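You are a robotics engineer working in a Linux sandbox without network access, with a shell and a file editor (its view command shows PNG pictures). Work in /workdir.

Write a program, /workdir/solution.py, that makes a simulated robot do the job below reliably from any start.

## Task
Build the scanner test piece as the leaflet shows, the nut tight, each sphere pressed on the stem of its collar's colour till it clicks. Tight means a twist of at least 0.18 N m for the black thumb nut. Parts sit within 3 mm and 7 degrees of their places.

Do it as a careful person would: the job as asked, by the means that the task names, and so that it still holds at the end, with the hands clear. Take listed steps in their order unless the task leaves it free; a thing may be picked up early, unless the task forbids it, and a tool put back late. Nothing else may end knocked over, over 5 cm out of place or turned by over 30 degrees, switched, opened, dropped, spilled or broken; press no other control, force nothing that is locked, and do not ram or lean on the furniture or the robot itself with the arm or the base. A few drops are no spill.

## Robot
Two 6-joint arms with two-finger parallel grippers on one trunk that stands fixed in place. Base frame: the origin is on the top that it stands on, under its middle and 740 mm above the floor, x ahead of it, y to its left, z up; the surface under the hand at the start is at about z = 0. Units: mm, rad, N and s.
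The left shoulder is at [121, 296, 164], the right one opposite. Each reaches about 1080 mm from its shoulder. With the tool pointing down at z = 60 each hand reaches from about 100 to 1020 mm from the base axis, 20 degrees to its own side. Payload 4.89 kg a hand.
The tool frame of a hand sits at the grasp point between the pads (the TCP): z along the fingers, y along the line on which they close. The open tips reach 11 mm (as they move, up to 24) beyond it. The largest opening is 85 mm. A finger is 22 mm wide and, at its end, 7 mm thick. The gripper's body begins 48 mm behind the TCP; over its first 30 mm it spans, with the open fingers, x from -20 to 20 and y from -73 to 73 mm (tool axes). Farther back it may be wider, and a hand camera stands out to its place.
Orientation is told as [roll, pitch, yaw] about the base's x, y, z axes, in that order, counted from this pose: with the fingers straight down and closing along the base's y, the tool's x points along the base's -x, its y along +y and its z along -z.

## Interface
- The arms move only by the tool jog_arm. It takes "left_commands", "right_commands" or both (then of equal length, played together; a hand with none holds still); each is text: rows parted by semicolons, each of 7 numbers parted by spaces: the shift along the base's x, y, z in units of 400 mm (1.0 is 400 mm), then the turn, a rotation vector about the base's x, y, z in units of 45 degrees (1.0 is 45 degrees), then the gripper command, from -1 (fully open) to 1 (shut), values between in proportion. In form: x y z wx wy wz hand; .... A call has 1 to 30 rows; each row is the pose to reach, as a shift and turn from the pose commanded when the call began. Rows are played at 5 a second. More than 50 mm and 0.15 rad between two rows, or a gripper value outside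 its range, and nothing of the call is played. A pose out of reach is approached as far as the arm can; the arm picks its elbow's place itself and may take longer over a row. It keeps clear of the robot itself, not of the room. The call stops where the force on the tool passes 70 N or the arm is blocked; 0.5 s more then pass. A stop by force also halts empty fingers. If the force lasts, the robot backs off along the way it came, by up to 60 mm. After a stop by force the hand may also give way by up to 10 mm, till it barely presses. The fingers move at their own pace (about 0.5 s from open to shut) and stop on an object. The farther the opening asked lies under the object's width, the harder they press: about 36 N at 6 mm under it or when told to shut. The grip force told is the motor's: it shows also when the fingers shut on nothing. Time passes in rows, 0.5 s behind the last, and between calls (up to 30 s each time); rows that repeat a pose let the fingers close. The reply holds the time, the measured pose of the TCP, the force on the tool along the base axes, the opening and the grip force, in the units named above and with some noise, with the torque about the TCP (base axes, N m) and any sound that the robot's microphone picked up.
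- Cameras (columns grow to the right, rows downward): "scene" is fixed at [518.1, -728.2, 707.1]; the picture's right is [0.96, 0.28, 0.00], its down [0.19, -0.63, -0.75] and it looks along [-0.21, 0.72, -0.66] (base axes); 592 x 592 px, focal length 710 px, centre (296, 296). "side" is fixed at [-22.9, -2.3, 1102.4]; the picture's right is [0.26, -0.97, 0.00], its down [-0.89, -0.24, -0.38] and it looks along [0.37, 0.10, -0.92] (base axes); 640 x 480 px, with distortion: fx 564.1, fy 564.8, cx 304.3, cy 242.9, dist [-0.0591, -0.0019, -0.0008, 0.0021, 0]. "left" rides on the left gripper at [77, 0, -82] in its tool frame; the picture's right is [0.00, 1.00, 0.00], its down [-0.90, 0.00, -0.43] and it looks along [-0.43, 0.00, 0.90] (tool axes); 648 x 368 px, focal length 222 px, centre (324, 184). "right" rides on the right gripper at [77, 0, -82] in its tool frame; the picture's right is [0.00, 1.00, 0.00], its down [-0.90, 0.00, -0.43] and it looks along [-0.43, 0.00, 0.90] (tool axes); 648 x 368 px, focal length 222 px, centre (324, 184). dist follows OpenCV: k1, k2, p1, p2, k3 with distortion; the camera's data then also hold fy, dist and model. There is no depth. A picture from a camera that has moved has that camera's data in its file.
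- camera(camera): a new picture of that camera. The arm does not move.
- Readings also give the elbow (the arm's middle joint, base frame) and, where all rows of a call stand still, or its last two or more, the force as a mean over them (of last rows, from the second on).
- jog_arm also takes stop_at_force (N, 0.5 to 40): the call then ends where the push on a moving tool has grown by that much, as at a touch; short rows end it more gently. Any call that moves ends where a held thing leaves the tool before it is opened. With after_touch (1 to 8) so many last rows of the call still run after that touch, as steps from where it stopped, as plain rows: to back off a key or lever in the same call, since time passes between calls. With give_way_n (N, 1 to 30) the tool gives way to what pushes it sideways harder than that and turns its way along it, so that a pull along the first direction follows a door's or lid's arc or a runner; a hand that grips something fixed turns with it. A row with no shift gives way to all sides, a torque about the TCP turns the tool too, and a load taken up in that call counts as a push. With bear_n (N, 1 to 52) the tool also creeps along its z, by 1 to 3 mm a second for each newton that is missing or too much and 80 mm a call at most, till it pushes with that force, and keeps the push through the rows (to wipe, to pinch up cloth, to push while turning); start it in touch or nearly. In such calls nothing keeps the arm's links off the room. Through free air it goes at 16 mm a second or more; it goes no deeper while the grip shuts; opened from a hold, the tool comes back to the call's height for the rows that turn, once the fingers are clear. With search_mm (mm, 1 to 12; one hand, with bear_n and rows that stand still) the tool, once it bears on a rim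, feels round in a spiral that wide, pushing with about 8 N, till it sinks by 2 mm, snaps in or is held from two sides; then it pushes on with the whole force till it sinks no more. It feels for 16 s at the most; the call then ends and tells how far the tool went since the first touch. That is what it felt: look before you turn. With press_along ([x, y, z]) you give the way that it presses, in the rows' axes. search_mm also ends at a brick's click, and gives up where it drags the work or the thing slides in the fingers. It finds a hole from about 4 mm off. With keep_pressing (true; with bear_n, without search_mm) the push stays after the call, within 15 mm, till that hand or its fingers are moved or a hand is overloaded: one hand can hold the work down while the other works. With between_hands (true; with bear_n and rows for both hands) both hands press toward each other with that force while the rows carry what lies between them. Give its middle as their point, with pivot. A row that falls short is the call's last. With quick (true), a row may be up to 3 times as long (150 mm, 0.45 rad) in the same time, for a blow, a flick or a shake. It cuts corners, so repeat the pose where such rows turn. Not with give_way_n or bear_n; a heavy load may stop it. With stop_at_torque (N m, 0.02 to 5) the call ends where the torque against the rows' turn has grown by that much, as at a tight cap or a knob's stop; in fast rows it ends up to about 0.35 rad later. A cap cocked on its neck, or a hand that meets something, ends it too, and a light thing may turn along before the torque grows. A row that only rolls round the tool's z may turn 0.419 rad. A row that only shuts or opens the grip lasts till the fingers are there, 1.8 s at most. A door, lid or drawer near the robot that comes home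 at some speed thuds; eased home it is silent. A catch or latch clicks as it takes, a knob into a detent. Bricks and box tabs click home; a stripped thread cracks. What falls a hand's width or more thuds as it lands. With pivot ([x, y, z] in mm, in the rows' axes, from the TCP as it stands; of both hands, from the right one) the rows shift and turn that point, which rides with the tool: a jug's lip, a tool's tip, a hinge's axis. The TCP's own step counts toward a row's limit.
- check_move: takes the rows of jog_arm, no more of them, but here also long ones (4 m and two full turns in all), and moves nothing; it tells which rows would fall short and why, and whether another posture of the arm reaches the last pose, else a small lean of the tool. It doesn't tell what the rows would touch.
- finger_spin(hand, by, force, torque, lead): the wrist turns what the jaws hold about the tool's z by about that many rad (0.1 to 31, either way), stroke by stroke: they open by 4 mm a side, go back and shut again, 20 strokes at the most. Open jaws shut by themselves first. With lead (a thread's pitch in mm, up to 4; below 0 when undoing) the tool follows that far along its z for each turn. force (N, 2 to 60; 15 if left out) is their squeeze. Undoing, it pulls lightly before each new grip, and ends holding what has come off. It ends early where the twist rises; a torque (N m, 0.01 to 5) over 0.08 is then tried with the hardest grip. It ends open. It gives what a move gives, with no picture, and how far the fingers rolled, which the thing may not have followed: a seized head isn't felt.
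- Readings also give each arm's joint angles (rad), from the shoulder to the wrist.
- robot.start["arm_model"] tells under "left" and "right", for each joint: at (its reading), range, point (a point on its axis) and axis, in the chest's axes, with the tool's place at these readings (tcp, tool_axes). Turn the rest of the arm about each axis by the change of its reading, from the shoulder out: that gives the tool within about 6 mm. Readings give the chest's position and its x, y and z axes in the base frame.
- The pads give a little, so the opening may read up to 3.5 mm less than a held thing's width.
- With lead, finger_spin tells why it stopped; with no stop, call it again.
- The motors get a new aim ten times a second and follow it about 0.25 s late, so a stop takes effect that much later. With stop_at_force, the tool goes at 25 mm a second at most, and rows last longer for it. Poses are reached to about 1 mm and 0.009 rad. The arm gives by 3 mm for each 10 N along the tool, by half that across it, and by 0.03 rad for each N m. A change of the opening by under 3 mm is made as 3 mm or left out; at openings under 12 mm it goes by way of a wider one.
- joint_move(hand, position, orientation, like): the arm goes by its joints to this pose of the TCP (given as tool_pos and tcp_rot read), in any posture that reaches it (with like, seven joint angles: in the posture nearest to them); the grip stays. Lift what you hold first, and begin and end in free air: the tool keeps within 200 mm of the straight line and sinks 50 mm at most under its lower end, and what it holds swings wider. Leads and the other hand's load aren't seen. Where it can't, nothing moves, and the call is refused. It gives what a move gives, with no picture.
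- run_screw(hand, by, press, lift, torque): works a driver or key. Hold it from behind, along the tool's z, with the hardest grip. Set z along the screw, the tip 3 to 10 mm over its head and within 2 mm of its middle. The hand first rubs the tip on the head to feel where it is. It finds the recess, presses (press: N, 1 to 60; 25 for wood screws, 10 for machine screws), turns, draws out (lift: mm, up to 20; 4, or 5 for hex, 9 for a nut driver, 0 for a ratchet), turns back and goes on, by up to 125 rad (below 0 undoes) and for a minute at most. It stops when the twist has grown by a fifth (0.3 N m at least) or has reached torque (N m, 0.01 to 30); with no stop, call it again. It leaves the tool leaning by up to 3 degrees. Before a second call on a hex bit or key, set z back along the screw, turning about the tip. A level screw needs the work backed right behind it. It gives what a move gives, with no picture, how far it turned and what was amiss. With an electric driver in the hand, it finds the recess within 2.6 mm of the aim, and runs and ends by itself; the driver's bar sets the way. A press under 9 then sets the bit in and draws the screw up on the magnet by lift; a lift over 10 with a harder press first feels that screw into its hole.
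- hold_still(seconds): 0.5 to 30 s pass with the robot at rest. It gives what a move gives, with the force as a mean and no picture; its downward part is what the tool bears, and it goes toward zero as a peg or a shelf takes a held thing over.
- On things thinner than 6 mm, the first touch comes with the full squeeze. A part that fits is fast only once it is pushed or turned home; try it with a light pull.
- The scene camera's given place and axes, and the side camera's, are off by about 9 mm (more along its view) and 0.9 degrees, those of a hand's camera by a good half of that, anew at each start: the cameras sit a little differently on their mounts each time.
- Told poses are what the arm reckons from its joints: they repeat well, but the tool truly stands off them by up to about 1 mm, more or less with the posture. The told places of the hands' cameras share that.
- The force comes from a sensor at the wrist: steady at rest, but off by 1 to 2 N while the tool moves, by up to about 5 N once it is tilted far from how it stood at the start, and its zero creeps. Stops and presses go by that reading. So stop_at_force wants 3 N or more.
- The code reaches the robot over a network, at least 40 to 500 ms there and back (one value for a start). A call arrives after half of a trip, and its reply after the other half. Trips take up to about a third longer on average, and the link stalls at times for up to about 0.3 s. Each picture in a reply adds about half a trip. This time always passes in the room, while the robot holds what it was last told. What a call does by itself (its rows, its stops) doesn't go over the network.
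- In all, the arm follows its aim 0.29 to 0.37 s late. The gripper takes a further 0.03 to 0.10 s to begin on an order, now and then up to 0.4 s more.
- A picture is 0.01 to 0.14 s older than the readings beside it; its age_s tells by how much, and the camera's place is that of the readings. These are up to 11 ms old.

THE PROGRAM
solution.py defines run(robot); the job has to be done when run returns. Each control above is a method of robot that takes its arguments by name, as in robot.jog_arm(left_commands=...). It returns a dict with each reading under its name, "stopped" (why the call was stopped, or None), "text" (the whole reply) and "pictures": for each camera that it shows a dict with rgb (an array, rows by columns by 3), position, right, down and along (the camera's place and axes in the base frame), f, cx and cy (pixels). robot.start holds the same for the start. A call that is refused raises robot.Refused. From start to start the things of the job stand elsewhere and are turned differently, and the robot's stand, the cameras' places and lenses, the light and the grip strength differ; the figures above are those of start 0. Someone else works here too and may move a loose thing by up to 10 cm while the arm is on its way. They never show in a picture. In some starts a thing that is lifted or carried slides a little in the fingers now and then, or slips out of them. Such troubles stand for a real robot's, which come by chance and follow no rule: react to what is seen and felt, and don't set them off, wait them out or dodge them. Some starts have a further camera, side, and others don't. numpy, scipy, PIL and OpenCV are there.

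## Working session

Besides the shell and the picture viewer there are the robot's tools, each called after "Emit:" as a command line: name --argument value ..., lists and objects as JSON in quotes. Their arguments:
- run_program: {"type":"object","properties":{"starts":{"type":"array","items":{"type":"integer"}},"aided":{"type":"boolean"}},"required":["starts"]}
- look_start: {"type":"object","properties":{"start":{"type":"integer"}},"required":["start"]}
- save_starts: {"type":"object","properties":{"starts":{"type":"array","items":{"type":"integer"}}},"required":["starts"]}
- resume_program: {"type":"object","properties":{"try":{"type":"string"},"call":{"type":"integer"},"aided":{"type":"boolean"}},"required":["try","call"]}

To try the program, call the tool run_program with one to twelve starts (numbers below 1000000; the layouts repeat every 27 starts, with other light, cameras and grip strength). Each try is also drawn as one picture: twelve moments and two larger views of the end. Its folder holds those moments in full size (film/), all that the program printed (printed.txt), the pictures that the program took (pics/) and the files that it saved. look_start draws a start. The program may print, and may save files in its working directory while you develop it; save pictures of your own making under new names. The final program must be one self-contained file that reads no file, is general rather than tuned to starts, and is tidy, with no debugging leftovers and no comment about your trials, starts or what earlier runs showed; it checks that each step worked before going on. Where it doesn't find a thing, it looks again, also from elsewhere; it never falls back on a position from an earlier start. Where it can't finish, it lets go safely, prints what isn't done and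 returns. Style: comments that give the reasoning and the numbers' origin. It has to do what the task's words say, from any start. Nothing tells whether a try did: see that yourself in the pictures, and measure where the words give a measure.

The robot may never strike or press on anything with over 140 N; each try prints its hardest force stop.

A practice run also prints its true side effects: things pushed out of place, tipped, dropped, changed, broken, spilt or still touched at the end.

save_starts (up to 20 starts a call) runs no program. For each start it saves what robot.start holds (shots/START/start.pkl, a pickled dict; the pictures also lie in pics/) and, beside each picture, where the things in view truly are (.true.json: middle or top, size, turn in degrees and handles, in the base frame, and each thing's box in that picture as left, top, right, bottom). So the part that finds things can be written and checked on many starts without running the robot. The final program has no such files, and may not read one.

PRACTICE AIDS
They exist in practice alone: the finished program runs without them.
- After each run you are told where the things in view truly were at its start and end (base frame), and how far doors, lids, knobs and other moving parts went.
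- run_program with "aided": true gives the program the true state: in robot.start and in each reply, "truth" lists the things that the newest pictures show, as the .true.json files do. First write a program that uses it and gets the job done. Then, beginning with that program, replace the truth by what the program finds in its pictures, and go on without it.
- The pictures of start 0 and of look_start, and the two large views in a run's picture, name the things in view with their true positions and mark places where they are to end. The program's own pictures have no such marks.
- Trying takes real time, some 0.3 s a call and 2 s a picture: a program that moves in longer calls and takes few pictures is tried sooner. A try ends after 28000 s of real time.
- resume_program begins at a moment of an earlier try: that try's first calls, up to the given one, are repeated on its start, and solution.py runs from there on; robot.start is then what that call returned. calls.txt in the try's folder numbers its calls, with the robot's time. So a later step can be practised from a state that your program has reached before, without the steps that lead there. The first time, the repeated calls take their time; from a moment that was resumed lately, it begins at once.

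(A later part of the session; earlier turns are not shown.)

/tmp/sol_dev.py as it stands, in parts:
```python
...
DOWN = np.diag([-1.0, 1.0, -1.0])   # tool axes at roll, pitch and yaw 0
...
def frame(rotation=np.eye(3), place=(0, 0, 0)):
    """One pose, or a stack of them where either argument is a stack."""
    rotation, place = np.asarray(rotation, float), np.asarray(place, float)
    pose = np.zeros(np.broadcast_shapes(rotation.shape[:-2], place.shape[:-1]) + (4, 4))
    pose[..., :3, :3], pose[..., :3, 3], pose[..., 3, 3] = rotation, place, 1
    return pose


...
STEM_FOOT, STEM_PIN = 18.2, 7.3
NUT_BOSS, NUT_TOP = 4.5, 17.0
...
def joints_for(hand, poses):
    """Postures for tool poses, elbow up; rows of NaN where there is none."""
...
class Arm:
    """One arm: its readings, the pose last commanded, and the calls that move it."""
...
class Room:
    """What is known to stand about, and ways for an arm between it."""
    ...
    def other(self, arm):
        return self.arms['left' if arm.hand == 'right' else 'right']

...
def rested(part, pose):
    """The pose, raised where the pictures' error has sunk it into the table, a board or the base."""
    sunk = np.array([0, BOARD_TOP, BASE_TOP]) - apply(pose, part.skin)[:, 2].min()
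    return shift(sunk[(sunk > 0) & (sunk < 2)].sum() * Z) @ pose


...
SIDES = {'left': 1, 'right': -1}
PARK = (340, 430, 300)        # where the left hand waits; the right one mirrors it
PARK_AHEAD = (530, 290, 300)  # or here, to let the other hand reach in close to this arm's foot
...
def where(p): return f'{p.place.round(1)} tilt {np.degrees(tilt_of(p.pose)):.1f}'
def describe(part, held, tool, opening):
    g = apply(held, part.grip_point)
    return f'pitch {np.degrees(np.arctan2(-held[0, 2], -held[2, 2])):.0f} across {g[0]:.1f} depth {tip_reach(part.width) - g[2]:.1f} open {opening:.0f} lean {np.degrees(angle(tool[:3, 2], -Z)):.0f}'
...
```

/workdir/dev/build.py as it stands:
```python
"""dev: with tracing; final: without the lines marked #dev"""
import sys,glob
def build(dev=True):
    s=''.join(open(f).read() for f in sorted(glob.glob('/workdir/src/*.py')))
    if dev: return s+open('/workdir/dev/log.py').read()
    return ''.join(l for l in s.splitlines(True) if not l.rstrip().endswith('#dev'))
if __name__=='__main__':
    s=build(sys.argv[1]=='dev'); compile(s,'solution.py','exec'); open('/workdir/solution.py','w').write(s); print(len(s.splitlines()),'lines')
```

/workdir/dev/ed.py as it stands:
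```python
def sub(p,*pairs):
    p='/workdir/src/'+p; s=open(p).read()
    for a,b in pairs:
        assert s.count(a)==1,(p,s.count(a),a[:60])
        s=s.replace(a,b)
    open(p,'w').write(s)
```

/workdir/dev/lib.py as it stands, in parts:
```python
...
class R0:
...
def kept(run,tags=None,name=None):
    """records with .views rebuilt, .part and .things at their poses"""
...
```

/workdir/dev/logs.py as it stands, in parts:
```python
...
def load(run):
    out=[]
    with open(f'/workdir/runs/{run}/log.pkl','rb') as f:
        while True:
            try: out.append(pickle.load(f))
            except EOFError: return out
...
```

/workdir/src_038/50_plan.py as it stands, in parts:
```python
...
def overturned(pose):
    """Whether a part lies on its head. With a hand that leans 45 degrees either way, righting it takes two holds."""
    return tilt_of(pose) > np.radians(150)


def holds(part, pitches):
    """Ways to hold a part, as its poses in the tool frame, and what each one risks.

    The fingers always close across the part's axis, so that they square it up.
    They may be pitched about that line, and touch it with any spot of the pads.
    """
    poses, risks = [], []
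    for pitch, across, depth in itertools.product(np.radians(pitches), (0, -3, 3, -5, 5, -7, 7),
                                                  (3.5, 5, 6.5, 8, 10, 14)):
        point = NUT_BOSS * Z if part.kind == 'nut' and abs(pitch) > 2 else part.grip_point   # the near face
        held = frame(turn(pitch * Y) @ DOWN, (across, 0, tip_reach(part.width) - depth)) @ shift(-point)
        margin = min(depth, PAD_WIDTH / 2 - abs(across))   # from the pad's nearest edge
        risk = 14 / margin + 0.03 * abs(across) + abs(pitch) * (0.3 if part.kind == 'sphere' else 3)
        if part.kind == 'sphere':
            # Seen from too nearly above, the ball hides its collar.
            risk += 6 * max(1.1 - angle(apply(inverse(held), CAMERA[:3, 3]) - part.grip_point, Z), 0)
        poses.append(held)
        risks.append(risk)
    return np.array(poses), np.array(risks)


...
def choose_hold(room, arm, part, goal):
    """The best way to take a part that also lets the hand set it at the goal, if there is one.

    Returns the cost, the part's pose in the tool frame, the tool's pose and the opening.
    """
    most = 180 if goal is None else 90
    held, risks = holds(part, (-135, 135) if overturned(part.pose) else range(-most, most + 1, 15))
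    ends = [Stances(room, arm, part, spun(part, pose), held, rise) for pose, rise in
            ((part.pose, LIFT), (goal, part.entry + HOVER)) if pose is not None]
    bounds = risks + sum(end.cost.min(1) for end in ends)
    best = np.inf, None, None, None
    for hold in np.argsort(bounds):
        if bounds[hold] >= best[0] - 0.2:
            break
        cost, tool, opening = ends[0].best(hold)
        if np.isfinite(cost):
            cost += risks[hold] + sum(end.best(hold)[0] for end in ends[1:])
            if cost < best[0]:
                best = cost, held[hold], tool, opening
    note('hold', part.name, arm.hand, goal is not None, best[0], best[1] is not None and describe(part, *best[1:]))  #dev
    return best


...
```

View /workdir/v/a.png

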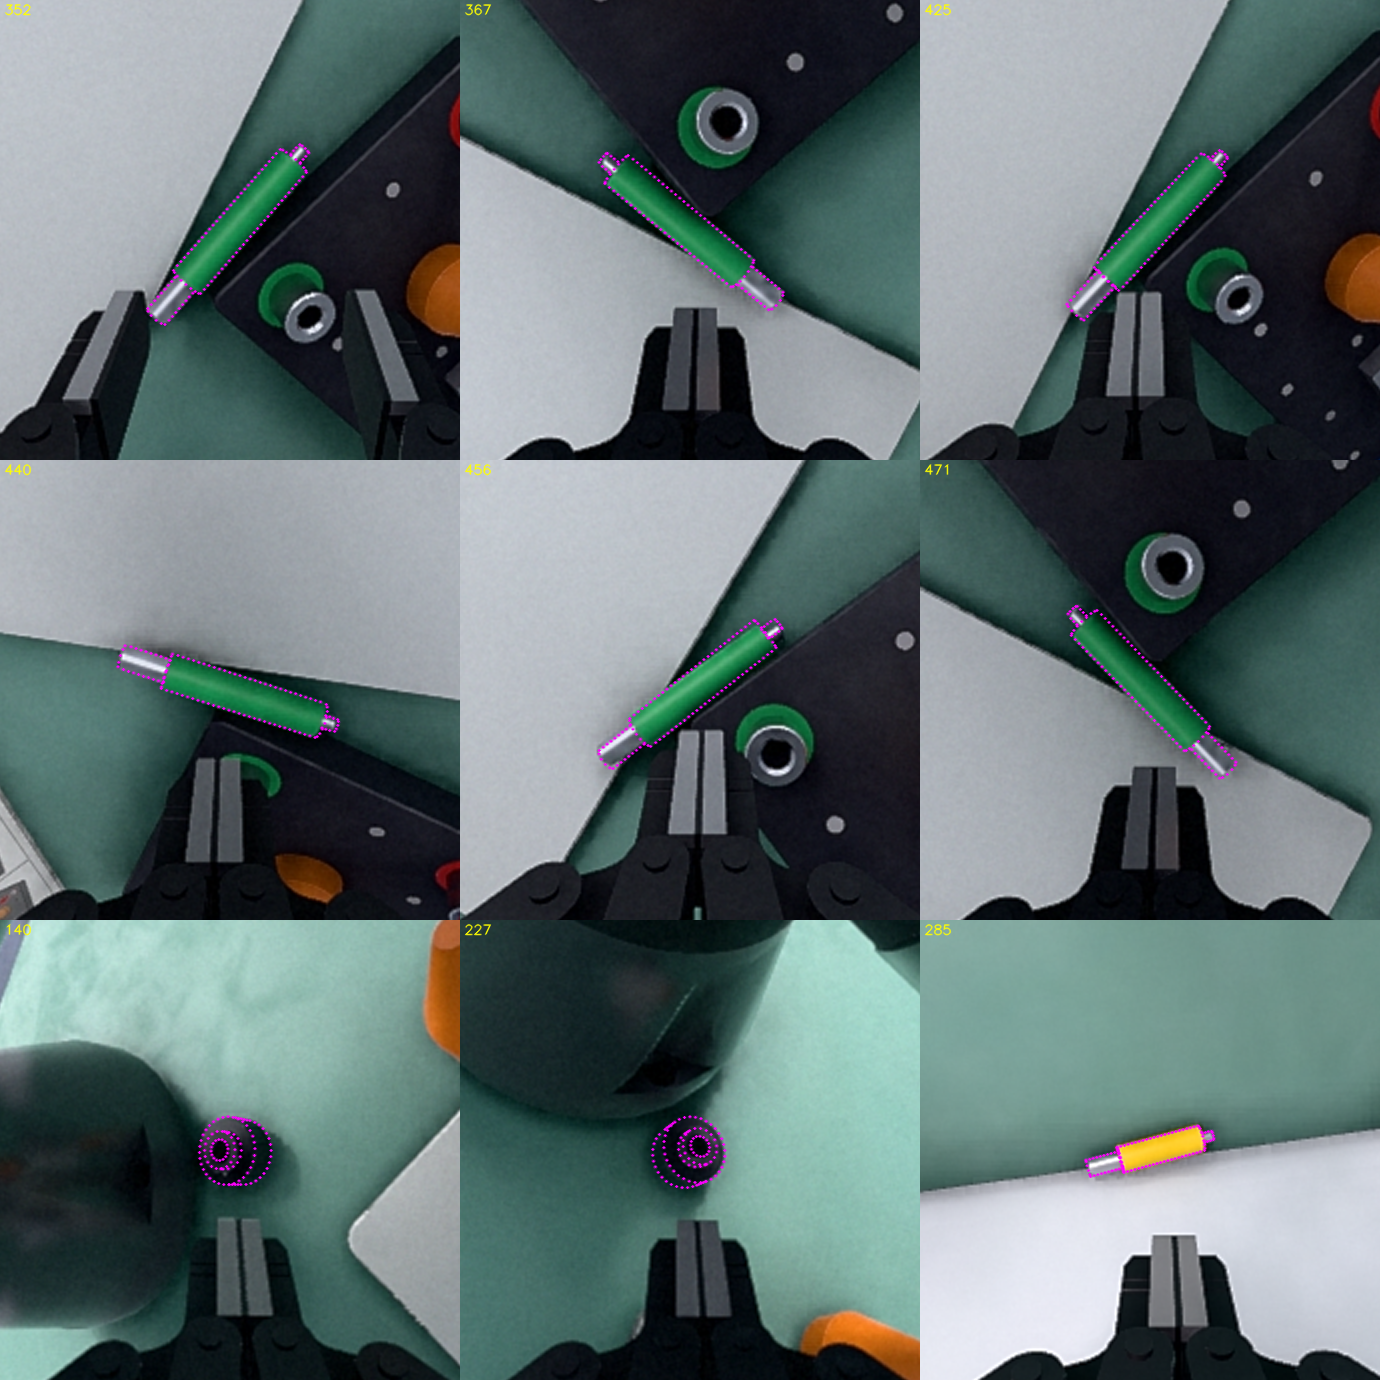

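```bash
cd /workdir/dev; cat > /tmp/e.py <<'E'
from ed import sub
sub('50_plan.py',
('''def holds(part, pitches):
    """Ways to hold a part, as its poses in the tool frame, and what each one risks.

    The fingers always close across the part's axis, so that they square it up.
    They may be pitched about that line, and touch it with any spot of the pads.
    """
    poses, risks = [], []
    for pitch, across, depth in itertools.product(np.radians(pitches), (0, -3, 3, -5, 5, -7, 7),
                                                  (3.5, 5, 6.5, 8, 10, 14)):
        point = NUT_BOSS * Z if part.kind == 'nut' and abs(pitch) > 2 else part.grip_point   # the near face
        held''','''def holds(part, to_seat):
    """Ways to hold a part, to seat it or only to move it: its poses in the tool frame, and what each one risks.

    The fingers always close across the part's axis, so that they square it up.
    They may be pitched about that line, and touch it with any spot of the pads.
    """
    least, most = 135 * overturned(part.pose), 90 if to_seat and not overturned(part.pose) else 180
    pitches = np.radians([pitch for pitch in range(-most, most + 1, 15) if abs(pitch) >= least])
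    # The nut is taken by its nearer face; a stem that is only moved may be taken aslant just over its foot.
    grips = [(pitch, NUT_BOSS * Z if part.kind == 'nut' and abs(pitch) > 2 else part.grip_point) for pitch in pitches]
    if part.kind == 'stem' and not to_seat:
        grips += [(pitch, (STEM_FOOT + 6) * Z) for pitch in pitches if abs(pitch) > 1]
    poses, risks = [], []
    for (pitch, point), across, depth in itertools.product(grips, (0, -3, 3, -5, 5, -7, 7), (3.5, 5, 6.5, 8, 10, 14)):
        held'''),
('''    most = 180 if goal is None else 90
    held, risks = holds(part, (-135, 135) if overturned(part.pose) else range(-most, most + 1, 15))
''','''    held, risks = holds(part, goal is not None)
'''))
E
PYTHONPATH=. python3 /tmp/e.py; grep -n "Room(" t*.py | head -3
cat > t49.py <<'E'
from lib import *
def room_for(run,r,walls=(745,700)):
    L=load(run); arms={h:Arm(R0(L[0][2]),h) for h in ('left','right')}
    room=Room(arms); room.things=r.things; room.walls=np.array(walls,float)
    return arms,room
def park(arm,spot):
    pose=frame(DOWN,np.multiply(spot,(1,SIDES[arm.hand],1))); arm.joints=joints_for(arm.hand,pose)[0]; arm.tool=arm.aim=pose
def tryit(run,name,ns):
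    for r in kept(run,['inspect'],name):
        if r.n not in ns: continue
        arms,room=room_for(run,r); p=r.part; p.pose=rested(p,p.pose); out=[]; t=time.time()
        for spot in (PARK,PARK_AHEAD):
            for h in ('right','left'):
                park(arms[h],PARK); park(room.other(arms[h]),spot)
                c,held,tool,op=choose_hold(room,arms[h],p,None)
                if held is not None: out.append((h,round(c,1),describe(p,held,tool,op)))
            if out: break
        print(run,r.n,where(p),out,'%.0fs'%(time.time()-t),flush=True)
if __name__=='__main__':
    tryit('039_start141','green stem',(352,367,425,440,456,471))
    tryit('039_start143','nut',(140,227))
    tryit('038_start150','yellow stem',(352,376))
    tryit('038_start152','blue stem',(565,))
    tryit('038_start158','green stem',(424,))
    tryit('039_start147','red stem',range(400))
    tryit('038_start153','nut',(175,)); tryit('038_start157','nut',(196,)); tryit('038_start150','nut',(195,))
E
python3 t49.py
```

```text
t2.py:6:room=Room(arms); room.walls=np.array([645.,580.])
039_start141 352 [332.7 -40.   10.1] tilt 92.5 [] 2s
039_start141 367 [357.9 -47.2  12.2] tilt 95.5 [('right', np.float64(8.7), 'pitch -90 across 49.8 depth 5.0 open 29 lean 16'), ('left', np.float64(8.7), 'pitch -90 across 49.8 depth 5.0 open 29 lean 16')] 1s
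039_start141 425 [339.8 -41.2  10.9] tilt 93.9 [] 2s
039_start141 440 [354.6 -47.   13. ] tilt 96.6 [('right', np.float64(8.5), 'pitch 75 across -50.3 depth 16.6 open 29 lean 29'), ('left', np.float64(8.5), 'pitch -75 across 50.3 depth 16.6 open 29 lean 29')] 2s
039_start141 456 [348.7 -45.5  13.2] tilt 94.7 [('right', np.float64(9.4), 'pitch 90 across -51.8 depth 3.5 open 29 lean 15'), ('left', np.float64(9.4), 'pitch -90 across 51.8 depth 3.5 open 29 lean 15')] 3s
039_start141 471 [364.4 -50.3  14. ] tilt 98.6 [('right', np.float64(7.5), 'pitch 75 across -48.3 depth 16.6 open 29 lean 28'), ('left', np.float64(7.5), 'pitch -75 across 48.3 depth 16.6 open 29 lean 28')] 2s
039_start143 140 [ 129.  -342.7    9.3] tilt 176.8 [] 3s
039_start143 227 [ 123.4 -345.6    9.3] tilt 176.6 [] 3s
038_start150 352 [443.4 260.3  17. ] tilt 89.7 [] 6s
038_start150 376 [463.1 251.8  16.3] tilt 91.1 [('right', np.float64(14.3), 'pitch 105 across -30.9 depth -3.4 open 29 lean 14'), ('left', np.float64(14.1), 'pitch -105 across 30.9 depth -3.4 open 29 lean 14')] 3s
038_start152 565 [438.6 105.5  13. ] tilt 96.7 [('right', np.float64(9.4), 'pitch -90 across 55.8 depth 5.0 open 29 lean 7'), ('left', np.float64(9.4), 'pitch 90 across -55.8 depth 5.0 open 29 lean 7')] 4s
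038_start158 424 [288.7 -51.9  30.9] tilt 89.3 [('right', np.float64(8.5), 'pitch 90 across -44.8 depth 5.0 open 29 lean 1'), ('left', np.float64(8.6), 'pitch -90 across 44.8 depth 5.0 open 29 lean 1')] 1s
039_start147 201 [318.2 107.7   7.6] tilt 89.9 [] 3s
039_start147 221 [261.7  99.6   7.6] tilt 91.7 [] 5s
039_start147 236 [238.1  94.2   7.7] tilt 90.4 [('right', np.float64(8.5), 'pitch 30 across -7.0 depth 3.5 open 29 lean 60'), ('left', np.float64(8.5), 'pitch 90 across -8.8 depth 5.0 open 29 lean 0')] 1s
039_start147 383 [ 323.2 -156.4   38.3] tilt 109.8 [('right', np.float64(7.7), 'pitch 45 across -5.0 depth 6.5 open 29 lean 66'), ('left', np.float64(7.7), 'pitch 105 across 0.0 depth 8.0 open 29 lean 5')] 2s
038_start153 175 [ 344.7 -270.7   17.4] tilt 176.0 [('right', np.float64(10.4), 'pitch 135 across -13.8 depth -2.3 open 42 lean 41'), ('left', np.float64(10.6), 'pitch -135 across 13.8 depth -2.3 open 42 lean 41')] 0s
038_start157 196 [ 201.3 -206.7   17.2] tilt 177.0 [('right', np.float64(10.7), 'pitch 135 across -13.8 depth -2.3 open 42 lean 48'), ('left', np.float64(10.8), 'pitch 135 across -13.8 depth -2.3 open 42 lean 48')] 0s
038_start150 195 [ 353.9 -108.1   29.3] tilt 176.7 [('right', np.float64(12.2), 'pitch -135 across 15.8 depth -3.8 open 42 lean 42'), ('left', np.float64(12.2), 'pitch -135 across 15.8 depth -3.8 open 42 lean 42')] 1s
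```

```bash
cd /workdir; grep -h "TEST drop" runs/039_start139/trace.txt runs/039_start143/trace.txt | grep -E "yellow sphere|red stem" | cut -c1-140; echo; grep -c "slipped" runs/0[23]*/printed.txt | grep -v ":0" | grep -v "03[89]_" | tr '\n' ' '; echo; for f in $(grep -l slipped runs/0[23]*/printed.txt | grep -v "03[89]_"); do d=$(dirname $f); echo $d $(grep slipped $f | sed 's/The //; s/ slipped.*//' | tr '\n' ','); done
```

```text
283 712s TEST drop red stem 0.02 [293.6 431.9  93.1] ([294.0, 432.0, 35.0], 0)
482 1107s TEST drop yellow sphere 0.85 [245.7 119.8 175.3] ([-53.0, 227.0, -726.0], 74)
345 946s TEST drop red stem 0.6 [194.4  91.1 121.2] None
523 1286s TEST drop yellow sphere 1.0 [192.7 165.8 134.9] None

runs/021_start1/printed.txt:5 runs/021_start2/printed.txt:1 runs/021_start7/printed.txt:1 runs/021_start8/printed.txt:5 runs/022_start2/printed.txt:5 runs/022_start47/printed.txt:8 runs/022_start48/printed.txt:5 runs/022_start7/printed.txt:6 runs/023_start2/printed.txt:5 runs/023_start48/printed.txt:5 runs/023_start52/printed.txt:5 runs/024_start13/printed.txt:5 runs/024_start5/printed.txt:6 runs/024_start52/printed.txt:3 runs/025_start109/printed.txt:2 runs/028_start123/printed.txt:1 runs/028_start125/printed.txt:1 runs/028_start127/printed.txt:1 runs/028_start129/printed.txt:1 runs/028_start131/printed.txt:1 runs/029_start111/printed.txt:1 runs/029_start114/printed.txt:1 runs/029_start123/printed.txt:1 runs/029_start126/printed.txt:3 runs/030_start119/printed.txt:3 runs/030_start123/printed.txt:3 runs/030_start126/printed.txt:3 runs/030_start128/printed.txt:4 runs/031_start133/printed.txt:1 runs/032_start145/printed.txt:1 runs/033_start138/printed.txt:1 runs/035_start148/printed.txt:1 runs/035_start154/printed.txt:3 
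runs/021_start1 thumb nut,cone,yellow stem,red sphere,green sphere,
runs/021_start2 thumb nut,
runs/021_start7 thumb nut,
runs/021_start8 thumb nut,cone,yellow stem,red sphere,green sphere,
runs/022_start2 thumb nut,red stem,blue stem,yellow sphere,blue sphere,
runs/022_start47 thumb nut,cone,cone,cone,red stem,blue stem,yellow sphere,blue sphere,
runs/022_start48 thumb nut,red stem,blue stem,yellow sphere,blue sphere,
runs/022_start7 thumb nut,cone,red stem,blue stem,yellow sphere,blue sphere,
runs/023_start2 large step plate,small step plate,thumb nut,green stem,red sphere,
runs/023_start48 large step plate,small step plate,thumb nut,green stem,red sphere,
runs/023_start52 large step plate,small step plate,thumb nut,green stem,red sphere,
runs/024_start13 large step plate,small step plate,thumb nut,red sphere,green sphere,
runs/024_start5 large step plate,small step plate,thumb nut,green stem,red sphere,green sphere,
runs/024_start52 large step plate,small step plate,thumb nut,
runs/025_start109 medium step plate,green sphere,
runs/028_start123 thumb nut,
runs/028_start125 large step plate,
runs/028_start127 green sphere,
runs/028_start129 medium step plate,
runs/028_start131 red sphere,
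runs/029_start111 thumb nut,
runs/029_start114 thumb nut,
runs/029_start123 thumb nut,
runs/029_start126 thumb nut,thumb nut,thumb nut,
runs/030_start119 thumb nut,thumb nut,thumb nut,
runs/030_start123 thumb nut,thumb nut,thumb nut,
runs/030_start126 thumb nut,thumb nut,thumb nut,
runs/030_start128 large step plate,thumb nut,thumb nut,thumb nut,
runs/031_start133 medium step plate,
runs/032_start145 small step plate,
runs/033_start138 small step plate,
runs/035_start148 cone,
runs/035_start154 medium step plate,cone,blue sphere,
```

```bash
cd /workdir; cp -r src src_040; rm -rf runs/02[1-4]_*; python3 dev/build.py dev; cat dev/sum.py
```

```text
2136 lines
"""sum.py <run prefix>: what is out of the ordinary in each trace"""
import sys,re,glob,numpy as np
for f in [f for a in sys.argv[1:] for f in sorted(glob.glob(f'/workdir/runs/{a}*/trace.txt'))]:
    print('==',f.split('/')[-2]); part=''; n=0
    for l in open(f):
        l=l.rstrip(); show=False
        m=re.search(r'(inspect|pregrasp|in hand|set|hold) (\w+ step plate|thumb nut|cone|\w+ stem|\w+ sphere)',l)
        if m: part=m[2]
        v=[np.array(x.split(),float) for x in re.findall(r'\[([-\d. e]+)\]',l)]
        if re.search('TROUBLE|aside|search|push |shoved|heard: (?!snap)',l) or ('STOPPED' in l and 'twist' not in l): show=True
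        elif ' in hand ' in l: show=np.abs(v[0]).max()>2 or np.abs(v[1]).max()>5
        elif ' inspect ' in l: show=np.linalg.norm(v[1])>4
        elif ' pregrasp ' in l: show=np.linalg.norm(v[0])>1.5
        elif ' lower 7' in l or ' lower 9' in l or ' press 18' in l or ' press 26' in l or ' press 36' in l: show=True; l+=' '+part
        elif ' hold ' in l: show=' False ' in l or 'inf' in l or float(l.split('True')[1].split()[0])>7
        elif ' set ' in l: show=bool(re.search(r' set \D+ 2 ',l))
        elif ' recognise ' in l: show=l.endswith('False')
        elif ' stem False' in l: show=True
        if 'no place to look' in l: show=False
        if show:
            n+=1
            if n<=14: print('  ',l[:170])
    if n>14: print('   ...',n-14,'more')
```

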